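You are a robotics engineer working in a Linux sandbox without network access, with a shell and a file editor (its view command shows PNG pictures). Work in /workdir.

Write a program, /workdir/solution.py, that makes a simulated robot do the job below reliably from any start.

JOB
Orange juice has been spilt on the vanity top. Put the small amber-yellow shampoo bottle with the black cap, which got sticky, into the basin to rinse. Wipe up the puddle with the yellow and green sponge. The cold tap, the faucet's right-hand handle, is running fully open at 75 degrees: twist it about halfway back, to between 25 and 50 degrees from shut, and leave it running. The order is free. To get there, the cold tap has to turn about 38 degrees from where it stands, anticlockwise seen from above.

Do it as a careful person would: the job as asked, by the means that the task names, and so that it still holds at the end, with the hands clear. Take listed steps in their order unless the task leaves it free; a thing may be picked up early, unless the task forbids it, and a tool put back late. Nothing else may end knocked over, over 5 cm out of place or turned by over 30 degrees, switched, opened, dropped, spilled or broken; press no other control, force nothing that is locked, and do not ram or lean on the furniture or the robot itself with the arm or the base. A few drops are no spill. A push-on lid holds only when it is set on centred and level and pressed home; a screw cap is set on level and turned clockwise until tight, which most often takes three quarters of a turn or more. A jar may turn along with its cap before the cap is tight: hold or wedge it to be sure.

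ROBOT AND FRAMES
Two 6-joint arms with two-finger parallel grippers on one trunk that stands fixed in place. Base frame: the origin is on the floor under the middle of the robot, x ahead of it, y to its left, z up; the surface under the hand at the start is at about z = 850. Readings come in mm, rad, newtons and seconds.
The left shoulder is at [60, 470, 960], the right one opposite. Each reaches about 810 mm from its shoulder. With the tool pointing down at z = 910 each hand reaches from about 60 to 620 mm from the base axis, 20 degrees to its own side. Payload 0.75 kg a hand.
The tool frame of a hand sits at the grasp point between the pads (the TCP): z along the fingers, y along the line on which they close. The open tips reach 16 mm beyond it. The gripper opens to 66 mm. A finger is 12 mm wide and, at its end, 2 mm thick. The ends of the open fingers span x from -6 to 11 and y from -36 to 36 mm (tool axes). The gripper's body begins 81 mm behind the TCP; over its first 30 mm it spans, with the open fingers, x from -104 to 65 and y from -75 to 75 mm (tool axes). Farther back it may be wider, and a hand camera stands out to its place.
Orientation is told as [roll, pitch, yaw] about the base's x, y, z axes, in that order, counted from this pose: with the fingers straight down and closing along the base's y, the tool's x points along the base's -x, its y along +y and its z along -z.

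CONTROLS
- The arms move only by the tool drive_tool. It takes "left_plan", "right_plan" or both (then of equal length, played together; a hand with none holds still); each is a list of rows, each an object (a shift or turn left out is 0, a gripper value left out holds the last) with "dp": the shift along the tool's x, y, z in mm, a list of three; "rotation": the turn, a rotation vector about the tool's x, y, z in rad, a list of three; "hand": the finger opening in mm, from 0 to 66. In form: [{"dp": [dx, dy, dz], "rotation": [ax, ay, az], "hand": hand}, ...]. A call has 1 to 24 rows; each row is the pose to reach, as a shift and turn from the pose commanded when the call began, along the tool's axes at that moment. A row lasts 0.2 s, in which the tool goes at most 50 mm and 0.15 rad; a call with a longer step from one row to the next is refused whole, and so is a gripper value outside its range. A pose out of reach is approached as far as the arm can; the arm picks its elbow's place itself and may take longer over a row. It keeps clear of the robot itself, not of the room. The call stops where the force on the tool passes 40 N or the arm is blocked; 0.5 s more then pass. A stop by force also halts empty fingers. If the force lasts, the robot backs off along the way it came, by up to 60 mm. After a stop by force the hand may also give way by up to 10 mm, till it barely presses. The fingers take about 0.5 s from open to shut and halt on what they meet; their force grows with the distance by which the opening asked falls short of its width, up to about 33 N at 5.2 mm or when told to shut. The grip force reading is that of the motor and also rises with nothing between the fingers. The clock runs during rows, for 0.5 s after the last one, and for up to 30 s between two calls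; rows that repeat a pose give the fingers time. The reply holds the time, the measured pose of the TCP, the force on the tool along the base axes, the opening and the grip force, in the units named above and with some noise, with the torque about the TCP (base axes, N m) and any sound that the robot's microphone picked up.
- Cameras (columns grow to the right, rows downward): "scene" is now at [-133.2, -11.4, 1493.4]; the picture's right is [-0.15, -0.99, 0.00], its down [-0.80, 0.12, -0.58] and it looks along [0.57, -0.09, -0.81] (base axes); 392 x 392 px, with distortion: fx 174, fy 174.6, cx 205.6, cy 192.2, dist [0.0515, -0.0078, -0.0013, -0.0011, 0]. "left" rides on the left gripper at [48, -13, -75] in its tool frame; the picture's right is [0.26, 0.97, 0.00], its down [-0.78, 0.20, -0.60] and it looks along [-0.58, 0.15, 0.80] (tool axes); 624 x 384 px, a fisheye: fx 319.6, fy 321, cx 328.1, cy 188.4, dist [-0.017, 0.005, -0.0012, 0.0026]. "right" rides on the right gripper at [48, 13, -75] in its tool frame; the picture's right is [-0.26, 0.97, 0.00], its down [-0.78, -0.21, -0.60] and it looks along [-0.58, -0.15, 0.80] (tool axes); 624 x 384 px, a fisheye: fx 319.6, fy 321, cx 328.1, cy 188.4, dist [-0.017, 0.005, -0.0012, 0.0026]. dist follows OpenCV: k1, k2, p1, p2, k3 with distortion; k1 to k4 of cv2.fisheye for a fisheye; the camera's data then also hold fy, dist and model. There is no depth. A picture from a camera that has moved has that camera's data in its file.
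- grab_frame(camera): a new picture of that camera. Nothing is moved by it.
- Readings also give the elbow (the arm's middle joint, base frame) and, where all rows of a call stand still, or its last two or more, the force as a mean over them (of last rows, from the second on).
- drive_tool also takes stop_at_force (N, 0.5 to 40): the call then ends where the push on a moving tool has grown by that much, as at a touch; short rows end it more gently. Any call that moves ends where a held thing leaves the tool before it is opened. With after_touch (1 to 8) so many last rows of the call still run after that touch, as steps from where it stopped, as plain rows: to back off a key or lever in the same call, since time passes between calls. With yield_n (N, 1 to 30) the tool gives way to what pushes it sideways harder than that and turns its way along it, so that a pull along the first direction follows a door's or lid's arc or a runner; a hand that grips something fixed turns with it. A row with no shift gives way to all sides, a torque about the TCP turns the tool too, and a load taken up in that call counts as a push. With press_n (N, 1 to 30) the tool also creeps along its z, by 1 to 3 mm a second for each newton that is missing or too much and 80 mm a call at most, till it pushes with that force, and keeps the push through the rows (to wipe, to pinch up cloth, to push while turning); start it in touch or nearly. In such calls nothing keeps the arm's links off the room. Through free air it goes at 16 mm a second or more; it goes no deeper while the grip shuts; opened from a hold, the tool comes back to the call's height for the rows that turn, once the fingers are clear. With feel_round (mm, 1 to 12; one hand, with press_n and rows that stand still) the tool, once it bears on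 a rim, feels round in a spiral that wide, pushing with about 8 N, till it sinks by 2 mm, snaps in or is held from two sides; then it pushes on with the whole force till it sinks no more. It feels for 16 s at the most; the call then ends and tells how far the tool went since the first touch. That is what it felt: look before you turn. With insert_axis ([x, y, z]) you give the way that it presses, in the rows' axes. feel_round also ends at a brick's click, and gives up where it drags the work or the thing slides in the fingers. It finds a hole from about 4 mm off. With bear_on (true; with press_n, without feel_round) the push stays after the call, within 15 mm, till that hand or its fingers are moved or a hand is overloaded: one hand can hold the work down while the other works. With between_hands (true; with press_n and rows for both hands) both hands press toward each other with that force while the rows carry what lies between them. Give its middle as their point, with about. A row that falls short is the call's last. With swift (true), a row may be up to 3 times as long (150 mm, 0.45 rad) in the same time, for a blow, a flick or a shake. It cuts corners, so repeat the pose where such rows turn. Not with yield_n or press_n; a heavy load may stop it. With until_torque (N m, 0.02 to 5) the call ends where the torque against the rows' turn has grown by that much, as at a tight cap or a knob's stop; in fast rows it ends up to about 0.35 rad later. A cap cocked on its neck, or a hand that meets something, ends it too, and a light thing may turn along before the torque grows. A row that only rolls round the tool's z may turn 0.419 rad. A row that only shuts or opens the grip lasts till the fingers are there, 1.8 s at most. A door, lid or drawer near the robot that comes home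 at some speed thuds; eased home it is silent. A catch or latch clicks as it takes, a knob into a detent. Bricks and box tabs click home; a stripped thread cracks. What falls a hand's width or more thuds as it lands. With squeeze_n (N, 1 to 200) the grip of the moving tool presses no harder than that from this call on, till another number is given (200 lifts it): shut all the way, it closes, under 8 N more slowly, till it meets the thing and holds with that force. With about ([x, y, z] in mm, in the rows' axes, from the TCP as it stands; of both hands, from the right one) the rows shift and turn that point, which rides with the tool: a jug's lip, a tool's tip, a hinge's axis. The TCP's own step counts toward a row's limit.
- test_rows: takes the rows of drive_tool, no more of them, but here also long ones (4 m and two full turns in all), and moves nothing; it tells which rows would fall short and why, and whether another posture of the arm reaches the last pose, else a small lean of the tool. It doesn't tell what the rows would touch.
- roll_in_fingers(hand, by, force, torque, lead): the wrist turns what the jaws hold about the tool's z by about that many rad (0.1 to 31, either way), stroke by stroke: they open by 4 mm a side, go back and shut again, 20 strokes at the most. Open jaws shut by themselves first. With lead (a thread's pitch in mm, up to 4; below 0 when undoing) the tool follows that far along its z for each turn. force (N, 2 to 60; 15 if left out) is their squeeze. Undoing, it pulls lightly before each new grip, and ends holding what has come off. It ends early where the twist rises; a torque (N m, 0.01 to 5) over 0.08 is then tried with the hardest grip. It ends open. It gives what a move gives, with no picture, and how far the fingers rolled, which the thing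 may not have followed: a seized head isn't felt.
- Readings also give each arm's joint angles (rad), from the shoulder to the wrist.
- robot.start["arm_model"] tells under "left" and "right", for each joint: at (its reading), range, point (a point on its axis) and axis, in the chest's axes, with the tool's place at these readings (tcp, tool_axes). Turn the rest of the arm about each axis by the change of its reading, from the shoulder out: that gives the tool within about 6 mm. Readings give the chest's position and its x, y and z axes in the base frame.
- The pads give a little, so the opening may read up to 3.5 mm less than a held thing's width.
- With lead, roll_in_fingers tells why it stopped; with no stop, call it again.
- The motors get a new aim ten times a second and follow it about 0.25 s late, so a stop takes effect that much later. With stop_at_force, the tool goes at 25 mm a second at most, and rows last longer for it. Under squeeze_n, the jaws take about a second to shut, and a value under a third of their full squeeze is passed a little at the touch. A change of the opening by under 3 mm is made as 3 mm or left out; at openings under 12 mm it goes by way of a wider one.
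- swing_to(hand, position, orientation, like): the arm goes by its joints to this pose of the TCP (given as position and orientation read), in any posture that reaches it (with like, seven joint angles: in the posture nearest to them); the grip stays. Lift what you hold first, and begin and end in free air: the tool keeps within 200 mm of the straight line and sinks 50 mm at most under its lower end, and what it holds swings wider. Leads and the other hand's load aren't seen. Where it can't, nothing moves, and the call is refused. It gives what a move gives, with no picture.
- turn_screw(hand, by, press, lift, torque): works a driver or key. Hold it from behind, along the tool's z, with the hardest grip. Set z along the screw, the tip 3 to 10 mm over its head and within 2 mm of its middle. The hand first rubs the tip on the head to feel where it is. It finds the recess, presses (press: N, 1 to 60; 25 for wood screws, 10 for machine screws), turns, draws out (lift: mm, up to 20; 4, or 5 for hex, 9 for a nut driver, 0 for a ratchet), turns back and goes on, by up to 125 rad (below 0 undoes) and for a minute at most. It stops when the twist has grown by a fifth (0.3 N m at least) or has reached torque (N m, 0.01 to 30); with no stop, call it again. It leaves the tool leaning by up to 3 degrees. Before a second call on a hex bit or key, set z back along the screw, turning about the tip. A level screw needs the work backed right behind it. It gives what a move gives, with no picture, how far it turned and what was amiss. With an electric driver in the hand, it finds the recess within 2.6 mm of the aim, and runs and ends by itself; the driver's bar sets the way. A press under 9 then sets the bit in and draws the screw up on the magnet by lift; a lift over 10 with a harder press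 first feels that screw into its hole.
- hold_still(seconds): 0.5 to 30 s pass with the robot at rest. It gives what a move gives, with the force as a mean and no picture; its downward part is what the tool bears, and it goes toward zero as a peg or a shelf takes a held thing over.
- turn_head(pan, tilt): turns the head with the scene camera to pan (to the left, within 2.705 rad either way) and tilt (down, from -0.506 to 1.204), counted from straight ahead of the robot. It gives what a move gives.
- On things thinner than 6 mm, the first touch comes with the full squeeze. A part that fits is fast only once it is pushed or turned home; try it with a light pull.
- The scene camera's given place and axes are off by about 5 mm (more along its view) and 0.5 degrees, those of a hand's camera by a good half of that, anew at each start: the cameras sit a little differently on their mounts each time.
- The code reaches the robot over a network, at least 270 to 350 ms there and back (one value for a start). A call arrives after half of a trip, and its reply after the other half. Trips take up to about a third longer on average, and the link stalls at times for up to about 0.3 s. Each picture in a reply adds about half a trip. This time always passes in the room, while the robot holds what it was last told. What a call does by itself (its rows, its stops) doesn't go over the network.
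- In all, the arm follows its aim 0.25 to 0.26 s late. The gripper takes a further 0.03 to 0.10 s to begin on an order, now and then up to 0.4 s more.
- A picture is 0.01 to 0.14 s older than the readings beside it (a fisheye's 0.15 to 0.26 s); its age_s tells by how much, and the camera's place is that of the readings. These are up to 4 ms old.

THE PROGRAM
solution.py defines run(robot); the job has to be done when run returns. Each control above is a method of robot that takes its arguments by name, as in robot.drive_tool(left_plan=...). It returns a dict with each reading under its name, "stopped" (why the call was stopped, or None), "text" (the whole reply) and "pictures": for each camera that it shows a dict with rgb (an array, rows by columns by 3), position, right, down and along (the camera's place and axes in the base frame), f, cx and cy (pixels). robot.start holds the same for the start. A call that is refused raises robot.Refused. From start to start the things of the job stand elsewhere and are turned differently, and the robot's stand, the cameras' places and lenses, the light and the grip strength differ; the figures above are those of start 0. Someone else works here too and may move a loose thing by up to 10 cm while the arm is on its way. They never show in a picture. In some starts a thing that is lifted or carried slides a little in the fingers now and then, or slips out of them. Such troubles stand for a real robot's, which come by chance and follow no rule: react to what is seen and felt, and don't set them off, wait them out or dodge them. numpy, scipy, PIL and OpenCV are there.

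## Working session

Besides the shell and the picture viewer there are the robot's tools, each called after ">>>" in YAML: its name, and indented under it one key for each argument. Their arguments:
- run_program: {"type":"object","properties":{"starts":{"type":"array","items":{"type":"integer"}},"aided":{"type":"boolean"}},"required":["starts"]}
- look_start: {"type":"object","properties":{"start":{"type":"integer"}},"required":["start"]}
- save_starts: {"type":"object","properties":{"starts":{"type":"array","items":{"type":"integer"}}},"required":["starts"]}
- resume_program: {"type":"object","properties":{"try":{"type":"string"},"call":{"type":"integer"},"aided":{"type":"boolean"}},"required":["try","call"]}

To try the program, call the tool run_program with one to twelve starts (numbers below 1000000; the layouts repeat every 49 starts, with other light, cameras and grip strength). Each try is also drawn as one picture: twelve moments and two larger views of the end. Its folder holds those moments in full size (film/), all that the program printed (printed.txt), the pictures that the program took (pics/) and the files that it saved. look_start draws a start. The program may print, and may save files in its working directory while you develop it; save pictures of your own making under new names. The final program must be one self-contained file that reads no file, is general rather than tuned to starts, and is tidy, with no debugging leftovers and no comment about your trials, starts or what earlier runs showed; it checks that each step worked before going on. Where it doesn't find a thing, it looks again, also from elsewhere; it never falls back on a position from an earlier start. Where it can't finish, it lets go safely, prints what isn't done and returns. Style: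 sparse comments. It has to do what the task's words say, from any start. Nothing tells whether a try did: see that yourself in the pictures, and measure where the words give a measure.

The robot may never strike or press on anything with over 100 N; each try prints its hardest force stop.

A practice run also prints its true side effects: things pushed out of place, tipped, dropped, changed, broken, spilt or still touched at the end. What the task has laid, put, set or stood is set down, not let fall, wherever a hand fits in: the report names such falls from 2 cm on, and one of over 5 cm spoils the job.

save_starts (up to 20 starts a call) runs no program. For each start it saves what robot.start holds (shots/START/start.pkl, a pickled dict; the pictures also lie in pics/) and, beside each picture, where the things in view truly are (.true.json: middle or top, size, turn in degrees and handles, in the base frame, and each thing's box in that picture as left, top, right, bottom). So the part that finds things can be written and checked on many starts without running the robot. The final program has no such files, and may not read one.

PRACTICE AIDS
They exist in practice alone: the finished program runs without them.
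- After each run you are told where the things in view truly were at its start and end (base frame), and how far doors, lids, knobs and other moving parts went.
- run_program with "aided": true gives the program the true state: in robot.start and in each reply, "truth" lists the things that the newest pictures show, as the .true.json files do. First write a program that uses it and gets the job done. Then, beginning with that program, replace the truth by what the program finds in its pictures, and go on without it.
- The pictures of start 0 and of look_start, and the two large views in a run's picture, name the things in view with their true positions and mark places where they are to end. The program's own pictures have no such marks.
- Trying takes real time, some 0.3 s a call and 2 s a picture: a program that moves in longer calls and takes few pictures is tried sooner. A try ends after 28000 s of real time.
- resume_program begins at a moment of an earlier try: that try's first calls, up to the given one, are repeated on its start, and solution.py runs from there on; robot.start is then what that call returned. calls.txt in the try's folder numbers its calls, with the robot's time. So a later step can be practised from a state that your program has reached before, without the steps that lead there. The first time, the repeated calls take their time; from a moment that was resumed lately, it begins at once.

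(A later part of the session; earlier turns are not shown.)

View /workdir/pics/rights.png

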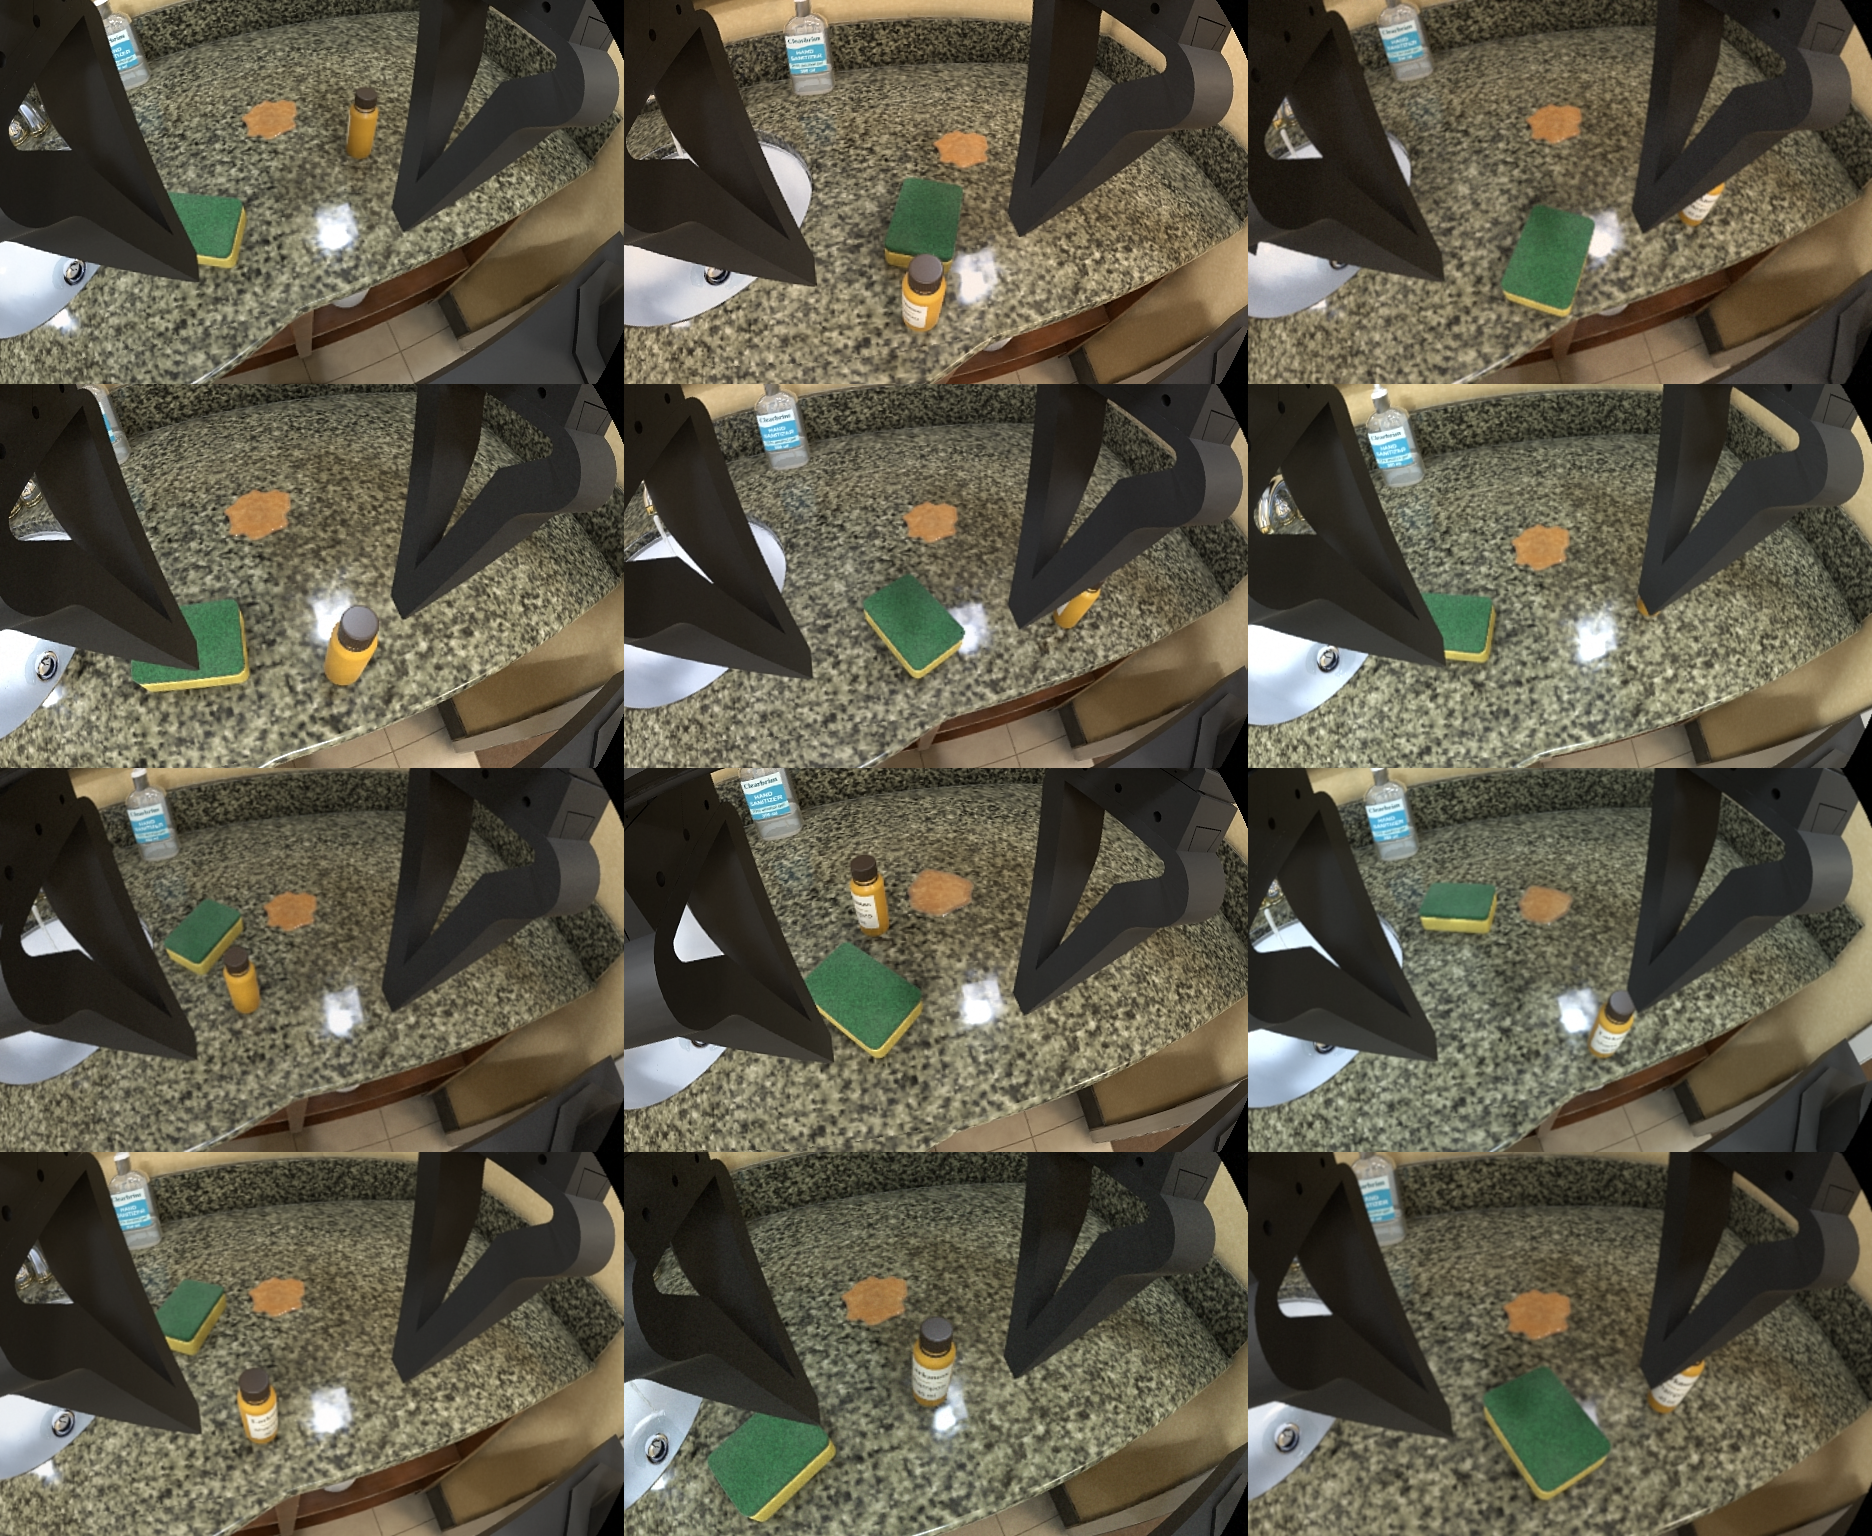

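View /workdir/pics/lefts.png

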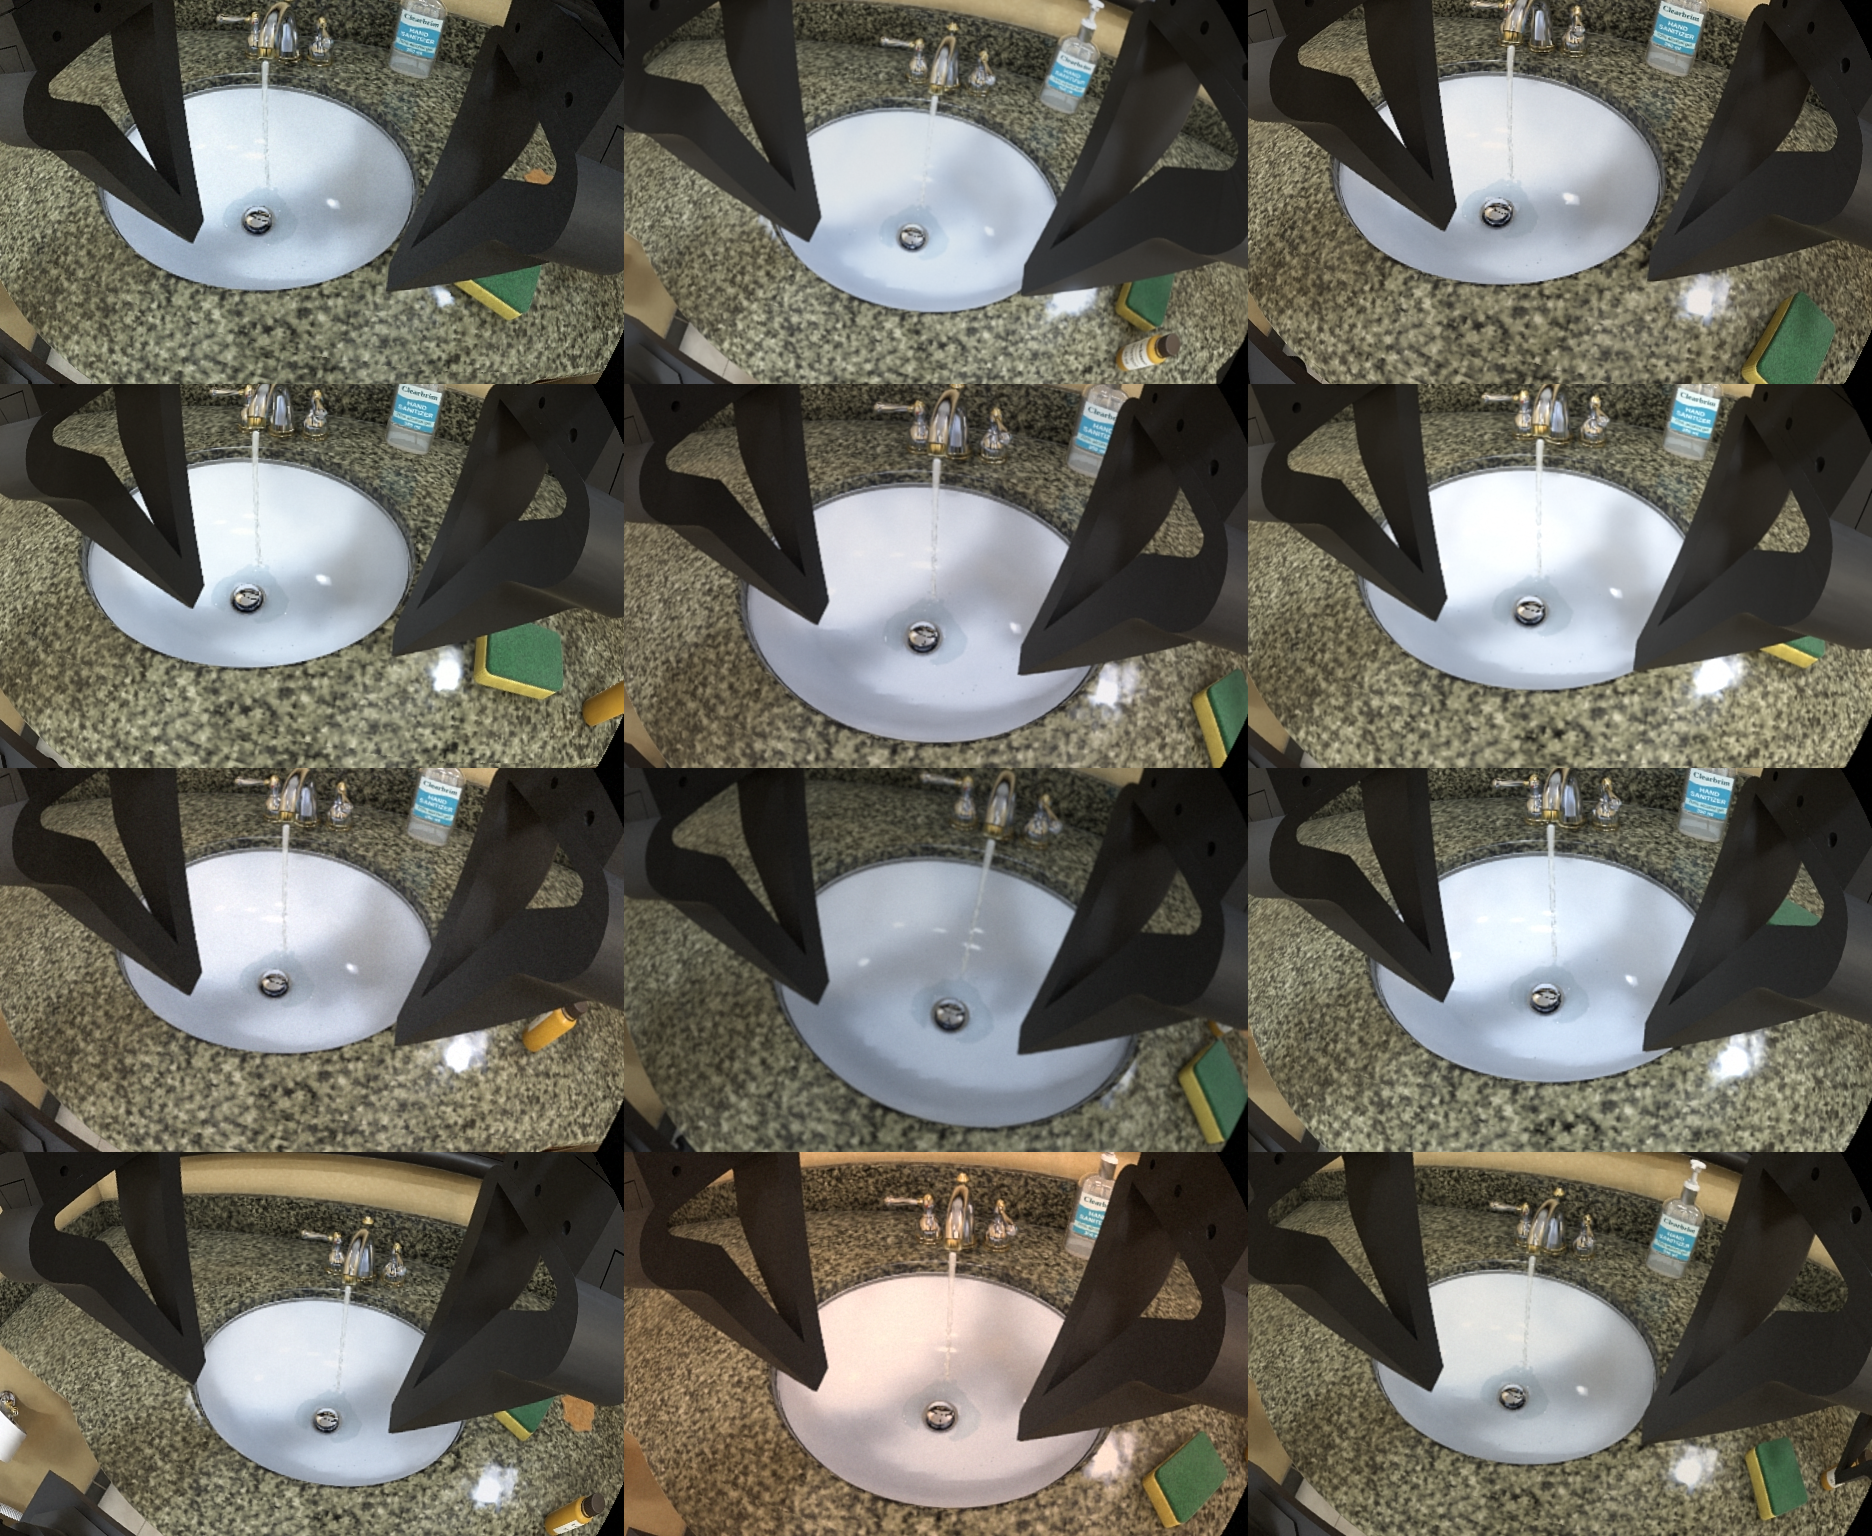

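```bash
cd /workdir; mkdir -p dev; cat > dev/base.py <<'E'
import numpy as np, pickle, time
from scipy.spatial.transform import Rotation as Rot
R0=np.diag([-1.,1,-1])
def ori(yaw=0,tilt=0,heading=None):
    # tool down, turned by yaw, then leaned so that the fingers point toward heading
    h=yaw if heading is None else heading
    ax=np.array([np.sin(h),-np.cos(h),0])
    return Rot.from_rotvec(ax*tilt).as_matrix()@Rot.from_euler('z',yaw).as_matrix()@R0
class B:
    def __init__(s,robot):
        s.r=robot; s.last=robot.start; s.log=[('start',robot.start)]
    def pose(s,h):
        return np.array(s.last[h+'_position'],float), Rot.from_euler('xyz',s.last[h+'_orientation']).as_matrix()@R0
    def call(s,name,tag='',**k):
        t=time.time()
        o=getattr(s.r,name)(**k)
        if 'left_position' in o: s.last=o
        s.log.append((name+' '+tag,o))
        return o
    def move(s,h,p,R=None,hand=None,step=30,**k):
        p0,Q=s.pose(h)
        R=Q if R is None else R
        d=Q.T@(np.array(p,float)-p0); rv=Rot.from_matrix(Q.T@R).as_rotvec()
        n=int(min(24,max(1,np.ceil(max(np.linalg.norm(d)/step,np.linalg.norm(rv)/0.12)))))
        rows=[{'dp':list(d*(i+1)/n),'rotation':list(rv*(i+1)/n)} for i in range(n)]
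        if hand is not None:
            for r in rows: r['hand']=hand
        o=s.call('drive_tool',**{h+'_plan':rows},**k)
        p1,Q1=s.pose(h)
        print('move',h,np.round(p),'err',np.round(p1-p,1),np.round(np.degrees(Rot.from_matrix(Q1@R.T).as_rotvec()),1),'F',o[h+'_force'],'w',o[h+'_gripper_width'],o['stopped'],list(o.get('pictures',{})),'t',o['clock'])
        return o
    def snap(s,c,tag=''):
        return s.call('grab_frame',tag,camera=c)
    def save(s):
        pickle.dump(s.log,open('log.pkl','wb'))
E
cat dev/base.py > solution.py; cat >> solution.py <<'E'
def run(robot):
    b=B(robot); rad=np.radians
    try:
        o=b.move('left',[350,250,1080],ori(0)); print(o['text'])
        o=b.snap('left'); print(o['text']); print(o.keys())
        b.move('left',[450,240,1030],ori(0,rad(15))); b.snap('left')
        b.move('left',[560,200,1010],ori(rad(-15),rad(20))); b.snap('left')
        b.move('left',[630,170,990],ori(rad(-15),rad(35))); b.snap('left'); b.snap('scene')
        b.move('left',[670,160,970],ori(rad(-15),rad(40))); b.snap('left')
        b.move('left',[560,200,1010],ori(rad(-15),rad(20)))
        b.move('left',[450,230,900],ori(0)); b.snap('left'); b.snap('scene')
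        b.move('left',[330,380,1050],ori(0)); 
        b.move('right',[330,-380,1050],ori(0)); b.snap('scene')
        o=b.call('turn_head',pan=0.0,tilt=0.8); print(o['text'], list(o.get('pictures',{})))
        b.snap('scene')
        o=b.call('test_rows',left_plan=[{'dp':[-500,0,0]}]); print(o)
    finally:
        b.save()
E
```

```text
(no output)
```

>>> run_program:
  starts: [0]
  aided: true

```text
start 0: the program ran to its end; ended at 24 s after 21 calls; force stops 0; side effects: sponge was laid on the spill, not wiped over it; picture: runs/004_start0/film.png
truly, at the start (base frame, mm): small shampoo bottle middle [477.0, -236.0, 893.0], turned 89.0 degrees; basin top [513.0, 220.0, 682.0], turned -90.0 degrees; sponge middle [608.0, -70.0, 866.0]; cold tap middle [720.0, 160.0, 915.0], turned to 75.0 degrees (shut 0.0, open 75.0); lid middle [477.0, -236.0, 932.0], turned 89.0 degrees
truly, at the end (base frame, mm): small shampoo bottle middle [477.0, -236.0, 893.0], turned 89.0 degrees; basin top [513.0, 220.0, 682.0], turned -90.0 degrees; sponge middle [608.0, -70.0, 866.0]; cold tap middle [720.0, 160.0, 915.0], turned to 75.0 degrees (shut 0.0, open 75.0); lid middle [477.0, -236.0, 932.0], turned 89.0 degrees; drain stopper middle [513.0, 220.0, 694.0], slid to 0.0 (shut 0.0, open 10.0); hot tap middle [745.0, 304.0, 915.0], turned to 0.0 degrees (shut 0.0, open 75.0)
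truly, parts that move: cold tap turns from 0 (shut) to 75 (open) degrees: 75 at the start, 75 to 75 on the way, 75 at the end; drain stopper slides from 0 (shut) to 10 (open) mm: 0 at the start, 0 to 0 on the way, 0 at the end; hot tap turns from 0 (shut) to 75 (open) degrees: 0 at the start, 0 to 0 on the way, 0 at the end; drain knob slides from 0 (shut) to 30 (open) mm: -0 at the start, -0 to -0 on the way, -0 at the end; sanitiser pump slides from 0 (shut) to 13 (open) mm: -0 at the start, -0 to -0 on the way, -0 at the end
left [450 230 900] err [-0.1  1.8  4.2] [ 0.4  0.4 -0.3] F [16.3, -9.7, -0.8] w 66.0 None [] t 15.2
move left [ 330  380 1050] err [-3.6 -0.1  2.8] [-0.9 -1.   0.5] F [10.3, -4.7, 4.2] w 66.0 None [] t 18.6
move right [ 330 -380 1050] err [ 2.9  3.1 -3.7] [0.2 0.4 0.1] F [12.1, 5.3, 3.0] w 66.0 None [] t 21.0
clock: 22.8
left_position: [326.1, 380.5, 1053.0]
left_orientation: [-0.016, -0.016, 0.01]
left_force: [11.3, -4.5, 3.3]
left_ft_torque: [-0.05, -0.4, 0.0]
left_gripper_width: 66.0
left_grasp_force: 0.1
left_joint angles: [0.318, -0.271, 0.0, 1.883, 0.01, 1.51, 0.326]
left_elbow: [37.9, 477.2, 1265.0]
right_position: [333.1, -379.2, 1046.1]
right_orientation: [0.005, 0.009, -0.002]
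right_force: [13.1, 5.5, 3.5]
right_ft_torque: [0.01, -0.41, -0.05]
right_gripper_width: 66.0
right_grasp_force: 0.0
right_joint angles: [0.316, -0.229, 0.0, 1.866, 0.009, 1.513, 0.316]
right_elbow: [50.0, -473.2, 1265.9]
chest position: [0.2, 0.1, 959.9]
chest axes: [[1.0, 0.0, 0.0], [0.0, 1.0, 0.0], [0.0, 0.0, 1.0]]
head pan, tilt: [-0.002, 0.801] []
{'stopped': None, 'text': 'left hand would fall short: row 1 (row 1: the arm is stretched; short by 240.0 mm and 0.0 rad; no clear posture reaches the last pose from here)', 'left hand would fall short': 'row 1 (row 1: the arm is stretched; short by 240.0 mm and 0.0 rad; no clear posture reaches the last pose from here)', 'truth': [{'name': 'small shampoo bottle', 'centre': [477.0, -236.0, 893.0], 'size': [32.0, 32.0, 86.0], 'yaw': 89.0, 'tilt': 0, 'foot_top_z': [850.0, 936.0]}, {'name': 'basin', 'top': [513.0, 220.0, 682.0], 'size': [170.0, 137.0], 'yaw': -90.0}, {'name': 'sponge', 'centre': [608.0, -70.0, 866.0], 'corners': [[645.0, -31.0, 853.0], [586.0, -21.0, 853.0], [571.0, -109.0, 879.0], [630.0, -119.0, 853.0]], 'top_z': 882.0}, {'name': 'cold tap', 'centre': [720.0, 160.0, 915.0], 'handles': [[699.0, 155.0, 917.0]], 'moves': 'turns', 'axis': [0.0, 0.0, -1.0], 'pivot': [745.0, 167.0, 910.0], 'now': 75.0, 'shut_open': [0.0, 75.0]}, {'name': 'lid', 'centre': [477.0, -236.0, 932.0], 'size': [24.0, 24.0, 14.0], 'yaw': 89.0, 'tilt': 0, 'foot_top_z': [925.0, 939.0]}, {'name': 'drain stopper', 'centre': [513.0, 220.0, 694.0], 'moves': 'slides', 'axis': [0.0, 0.0, -1.0], 'now': 0.0, 'shut_open': [0.0, 10.0]}, {'name': 'hot tap', 'centre': [745.0, 304.0, 915.0], 'handles': [[745.0, 326.0, 917.0]], 'moves': 'turns', 'axis': [0.0, 0.0, 1.0], 'pivot': [745.0, 278.0, 910.0], 'now': 0.0, 'shut_open': [0.0, 75.0]}], 'pictures': {}}
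```

```bash
cd /workdir/runs/004_start0; ls . pics film; cut -c1-220 printed.txt | grep -v "^left_\|^right_\|^chest"; cat calls.txt | cut -c1-200
```

```text
.:
calls.txt
film
film.png
log.pkl
pics
printed.txt
solution.py

film:
00_0s.png
01_7s.png
02_7s.png
03_9s.png
04_15s.png
05_15s.png
06_16s.png
07_16s.png
08_21s.png
09_23s.png
10_23s.png
11_24s.png

pics:
000_left.json
000_left.png
000_right.json
000_right.png
000_scene.json
000_scene.png
002_left.json
002_left.png
004_left.json
004_left.png
007_left.json
007_left.png
009_left.json
009_left.png
010_scene.json
010_scene.png
012_left.json
012_left.png
016_left.json
016_left.png
017_scene.json
017_scene.png
020_scene.json
020_scene.png
022_scene.json
022_scene.png
move left [ 350  250 1080] err [ 1.2 -2.6 -5.4] [ 0.5  0.8 -0. ] F [12.7, -10.2, 7.3] w 66.0 None [] t 2.0
clock: 2.0
left joints allow a turn about the tool's z of: [3.665, -2.269]
head pan, tilt: [-0.152, 0.951]
taken
dict_keys(['stopped', 'text', 'taken', 'truth', 'pictures'])
move left [ 450  240 1030] err [-4.9  2.1 10.9] [-1.2 -0.3 -0.1] F [-5.2, 4.3, 0.9] w 66.0 None [] t 4.0
move left [ 560  200 1010] err [ 2.5  1.1 -3.3] [ 0.2 -0.2  0.4] F [-19.9, 9.6, -7.2] w 66.0 None [] t 6.5
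move left [630 170 990] err [ 0.7  1.1 -0.2] [ 0.4  0.6 -0.5] F [-20.8, 12.7, -3.7] w 66.0 None [] t 8.6
move left [670 160 970] err [-2.2 -3.9  1. ] [-0.2 -0.1  0.1] F [-22.7, 12.0, -1.7] w 66.0 None [] t 10.8
move left [ 560  200 1010] err [  6.5  -1.3 -18.6] [0.3 0.2 0.1] F [20.2, -12.4, 2.5] w 66.0 None [] t 13.2
move left [450 230 900] err [-0.1  1.8  4.2] [ 0.4  0.4 -0.3] F [16.3, -9.7, -0.8] w 66.0 None [] t 15.2
move left [ 330  380 1050] err [-3.6 -0.1  2.8] [-0.9 -1.   0.5] F [10.3, -4.7, 4.2] w 66.0 None [] t 18.6
move right [ 330 -380 1050] err [ 2.9  3.1 -3.7] [0.2 0.4 0.1] F [12.1, 5.3, 3.0] w 66.0 None [] t 21.0
clock: 22.8
head pan, tilt: [-0.002, 0.801] []
{'stopped': None, 'text': 'left hand would fall short: row 1 (row 1: the arm is stretched; short by 240.0 mm and 0.0 rad; no clear posture reaches the last pose from here)', 'left hand would fall short': 'row 1 (row 1: t
1 2.0 s drive_tool
2 2.2 s grab_frame
3 4.0 s drive_tool
4 4.4 s grab_frame
5 6.5 s drive_tool
6 6.8 s grab_frame
7 8.6 s drive_tool
8 8.9 s grab_frame
9 9.4 s grab_frame
10 10.8 s drive_tool
11 11.1 s grab_frame
12 13.2 s drive_tool
13 15.2 s drive_tool
14 15.5 s grab_frame
15 16.0 s grab_frame
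16 18.6 s drive_tool
17 21.0 s drive_tool
18 21.3 s grab_frame
19 22.8 s turn_head
20 23.2 s grab_frame
21 23.7 s test_rows
```

View /workdir/runs/004_start0/film.png

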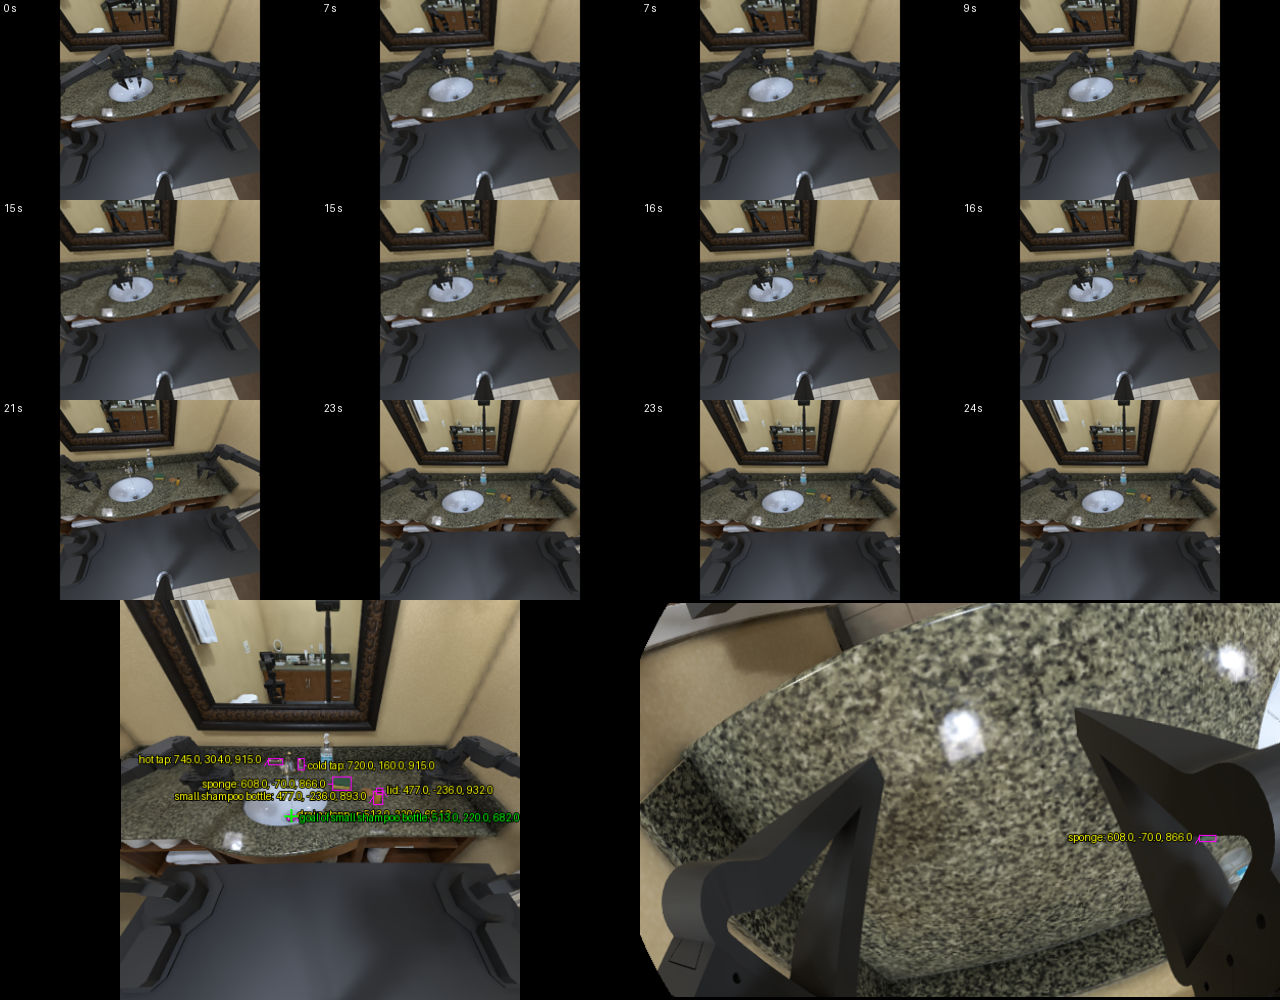

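```bash
cd /workdir; cat > dev/mont.py <<'E'
import sys
from PIL import Image, ImageDraw
out,cols=sys.argv[1],int(sys.argv[2]); fs=sys.argv[3:]
ims=[Image.open(f).convert('RGB') for f in fs]
w=max(i.width for i in ims); h=max(i.height for i in ims)
W=Image.new('RGB',(w*cols,h*((len(ims)+cols-1)//cols)))
for k,(f,i) in enumerate(zip(fs,ims)):
    if f.endswith(('_left.png','_right.png')): i=i.rotate(180)
    ImageDraw.Draw(i).text((3,3),f.split('/')[-1] if len(set(x.rsplit('/',1)[0] for x in fs))==1 else f[-32:],fill=(255,255,0))
    W.paste(i,(w*(k%cols),h*(k//cols)))
W.save(out)
E
python3 dev/mont.py pics/m.png 2 runs/004_start0/pics/0{02,04,07,09,12,16}_left.png
python3 -c "
from PIL import Image
Image.open('runs/004_start0/pics/022_scene.png').crop((60,120,340,270)).resize((1400,750),Image.BICUBIC).save('pics/s.png')"
```

```text
(no output)
```

View /workdir/pics/m.png

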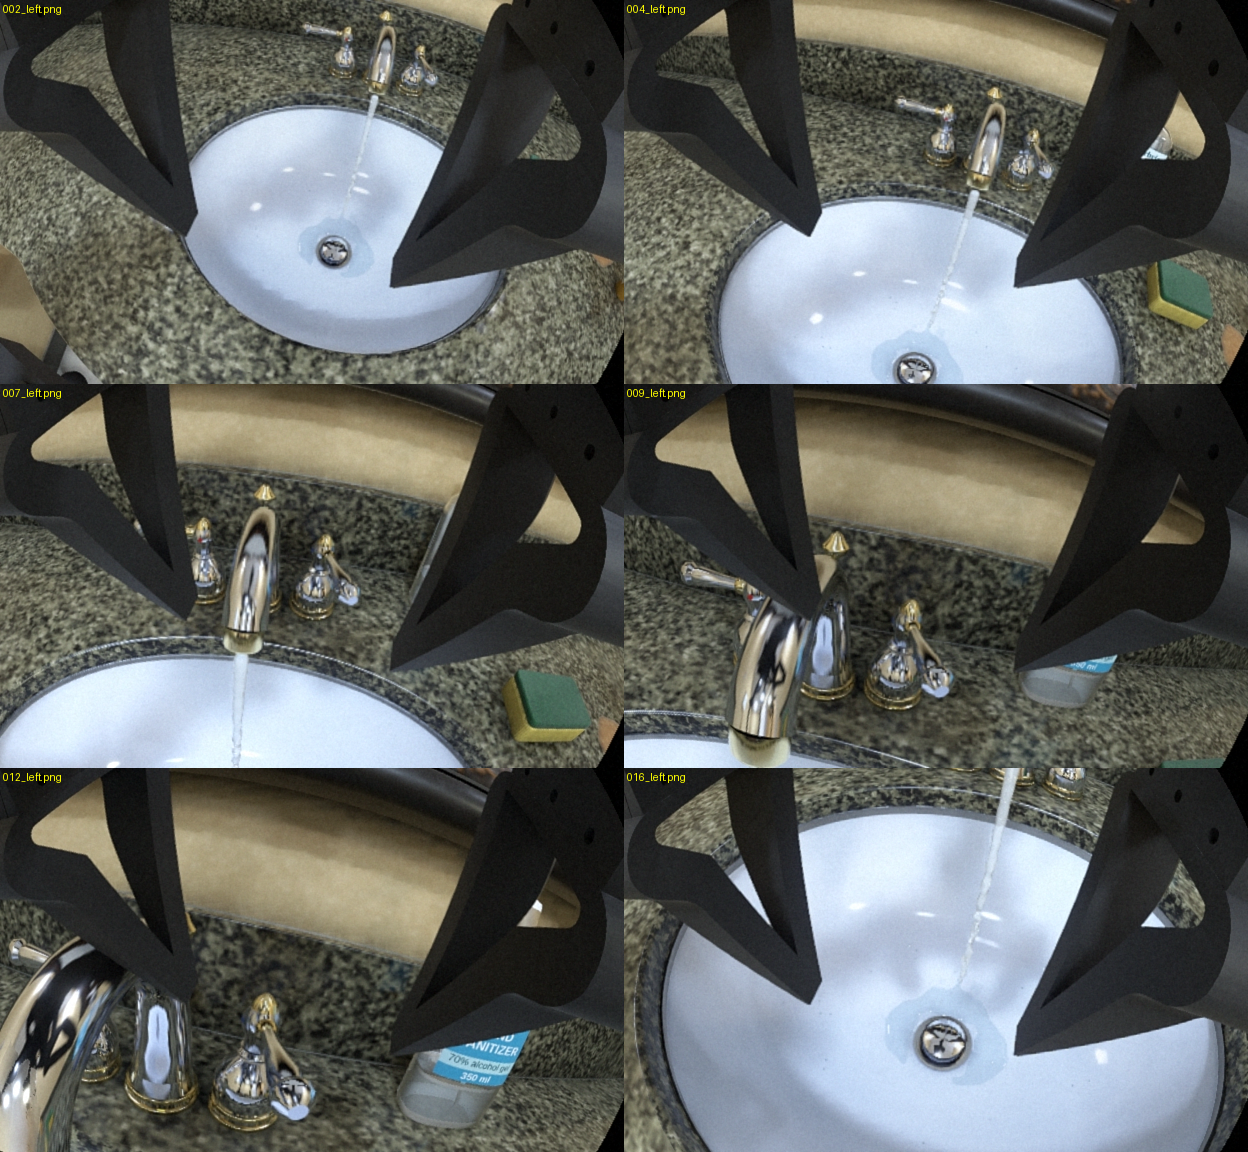

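View /workdir/pics/s.png

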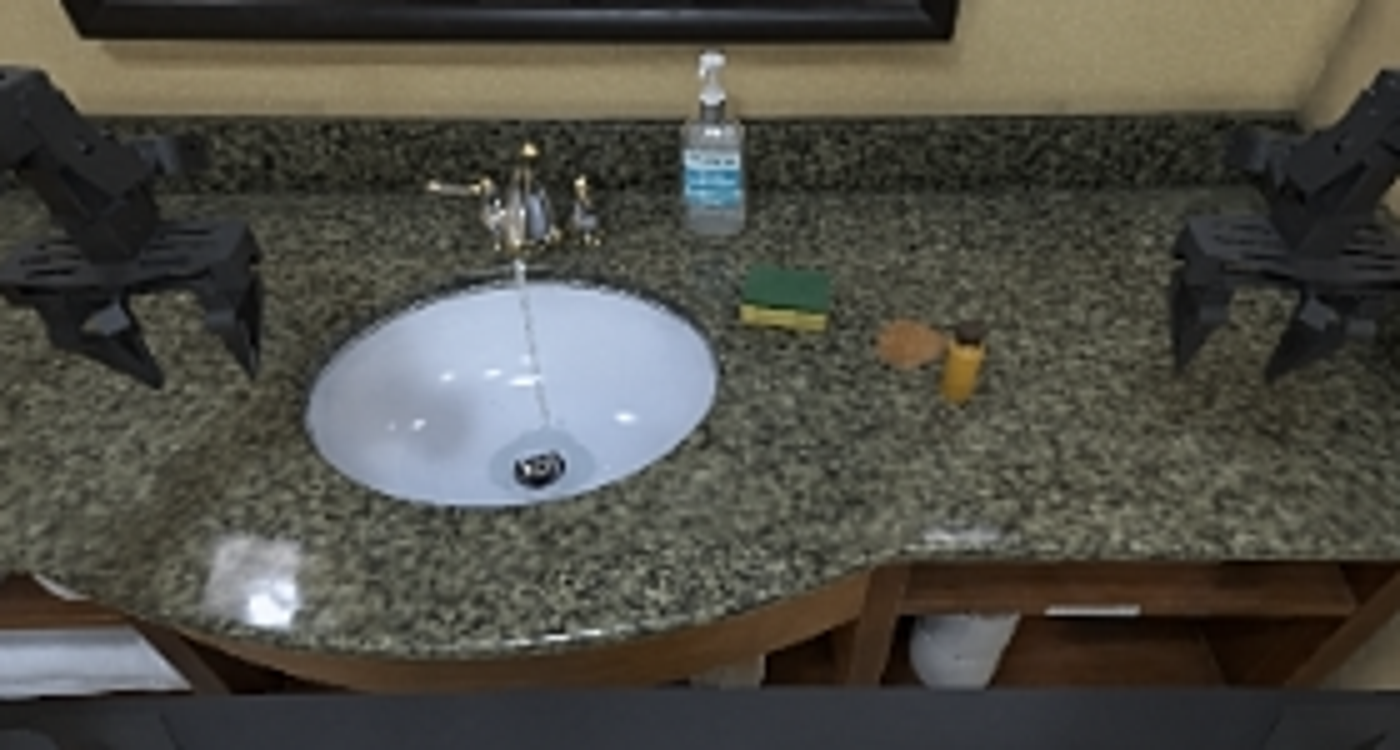

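```bash
cd /workdir; cat > dev/cam.py <<'E'
import numpy as np, cv2, json, pickle
from scipy.spatial.transform import Rotation as Rot
class Cam:
    def __init__(s,pic):
        s.rgb=pic['rgb']; s.p=np.array(pic['position'],float)
        s.R=Rot.from_matrix(np.array([pic['right'],pic['down'],pic['along']]).T).as_matrix()
        s.K=np.array([[pic['f'],0,pic['cx']],[0,pic['fy'],pic['cy']],[0,0,1.]]); s.D=np.array(pic['dist'],float)
        s.fish=pic['model']=='fisheye'
    def proj(s,P):
        P=np.asarray(P,float); q=(P-s.p)@s.R
        x,y,z=q[...,0],q[...,1],q[...,2]; k=s.D
        if s.fish:
            r=np.hypot(x,y)+1e-9; t=np.arctan2(r,z); t2=t*t
            g=t*(1+t2*(k[0]+t2*(k[1]+t2*(k[2]+t2*k[3]))))/r
            a,b=x*g,y*g
        else:
            z=np.maximum(z,1e-3); x=x/z;y=y/z; r2=np.minimum(x*x+y*y,4)
            g=1+r2*(k[0]+r2*(k[1]+r2*k[4]))
            a=x*g+2*k[2]*x*y+k[3]*(r2+2*x*x); b=y*g+k[2]*(r2+2*y*y)+2*k[3]*x*y
        return np.stack([a*s.K[0,0]+s.K[0,2],b*s.K[1,1]+s.K[1,2]],-1)
    def local(s,uv):
        uv=np.asarray(uv,float).reshape(-1,1,2)
        n=(cv2.fisheye.undistortPoints(uv,s.K,s.D) if s.fish else cv2.undistortPoints(uv,s.K,s.D)).reshape(-1,2)
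        d=np.c_[n,np.ones(len(n))]
        return d/np.linalg.norm(d,axis=1,keepdims=True)
    def rays(s,uv): return s.local(uv)@s.R.T
    def hit(s,uv,z):
        d=s.rays(uv); return s.p+d*((z-s.p[2])/d[:,2:3])
    def ortho(s,x0,x1,y0,y1,res,z=850,img=None):
        X,Y=np.meshgrid(np.arange(x1,x0,-res),np.arange(y1,y0,-res),indexing='ij')
        uv=s.proj(np.stack([X,Y,np.full(X.shape,z)],-1)).astype(np.float32)
        return cv2.remap(s.rgb if img is None else img,uv[...,0],uv[...,1],cv2.INTER_CUBIC)
def load(run):
    log=pickle.load(open(run+'/log.pkl','rb')); out=[]; last=None
    for n,o in log:
        if 'left_position' in o: last=o
        for c,p in o.get('pictures',{}).items(): out.append((c,Cam(p),last,o.get('truth'),n))
    return out
E
cat > dev/t1.py <<'E'
import sys; sys.path.insert(0,'dev')
from cam import *
from PIL import Image
L=load('runs/004_start0')
ims=[]
for i in (len(L)-1,1,2,3,4,5):
    c=L[i][1]; print(i,L[i][0],c.p)
    o=c.ortho(200,850,-450,550,1.5).copy()
    for P in [(645,-31,853),(586,-21,853),(571,-109,853),(630,-119,853),(477,-236,850),(745,167,850),(745,278,850),(513,220,682)]:
        g=c.hit(c.proj(np.array(P,float)),850)[0]
        cv2.circle(o,(int((550-g[1])/1.5),int((850-g[0])/1.5)),3,(255,0,0),-1)
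    ims.append(o)
Image.fromarray(np.vstack([np.hstack(ims[i:i+2]) for i in (0,2,4)])).save('pics/o.png')
E
python3 dev/t1.py
```

```text
12 scene [-1.2390e+02 -2.0000e-01  1.5052e+03]
1 right [ 278.5 -127.  1107. ]
2 left [ 219.5   99.8 1173.7]
3 left [ 305.2  234.1 1149.7]
4 left [ 380.3  230.5 1099.6]
5 left [ 491.8  205.5 1060.7]
```

View /workdir/pics/o.png

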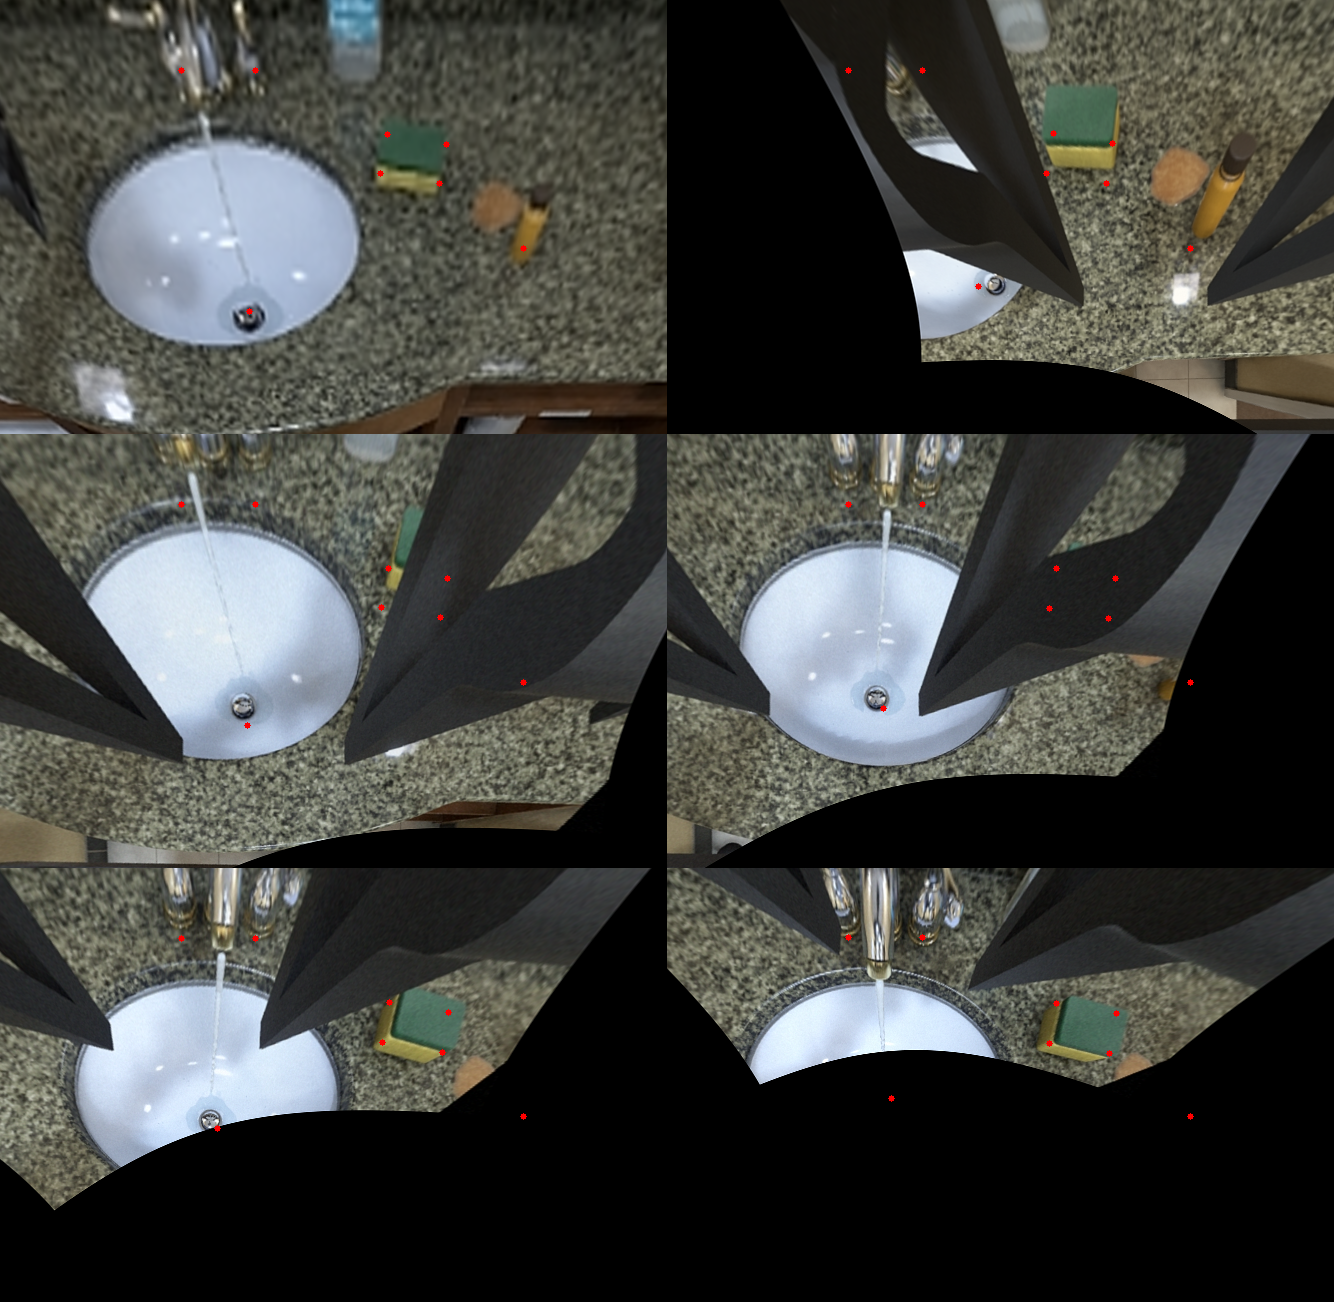

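```bash
cd /workdir; cat dev/base.py > solution.py; cat >> solution.py <<'E'
def run(robot):
    b=B(robot); rad=np.radians
    try:
        b.move('left',[330,400,1080],ori(0))
        b.move('right',[330,-400,1080],ori(0)); b.snap('right')
        b.call('turn_head',pan=0.0,tilt=0.8); b.snap('scene')
        for p,y,t in [([330,-250,1080],0,0),([330,-100,1080],0,0),([400,-100,1000],0,0),([400,-100,980],0,0),([400,-100,1000],0,0),([380,-100,1000],0,0),([400,-100,1000],0,0),
                      ([400,-100,1000],45,0),([400,-100,1000],90,0),([400,-100,1000],-45,0),([480,-150,1000],0,0),([540,-180,980],0,0),([540,-180,900],0,0),([540,-180,1000],0,15),([560,-80,1000],30,20),([330,0,1000],0,0)]:
            b.move('right',p,ori(rad(y),rad(t))); b.snap('right')
        b.move('right',[330,-400,1080],ori(0))
        for p,y,t in [([330,200,1080],0,0),([330,50,1050],0,0),([330,0,980],0,0),([330,0,980],-45,0),([450,150,1050],0,0),([540,170,1020],-20,10),([600,200,1000],-20,25)]:
            b.move('left',p,ori(rad(y),rad(t))); b.snap('left')
    finally:
        b.save()
E
```

```text
(no output)
```

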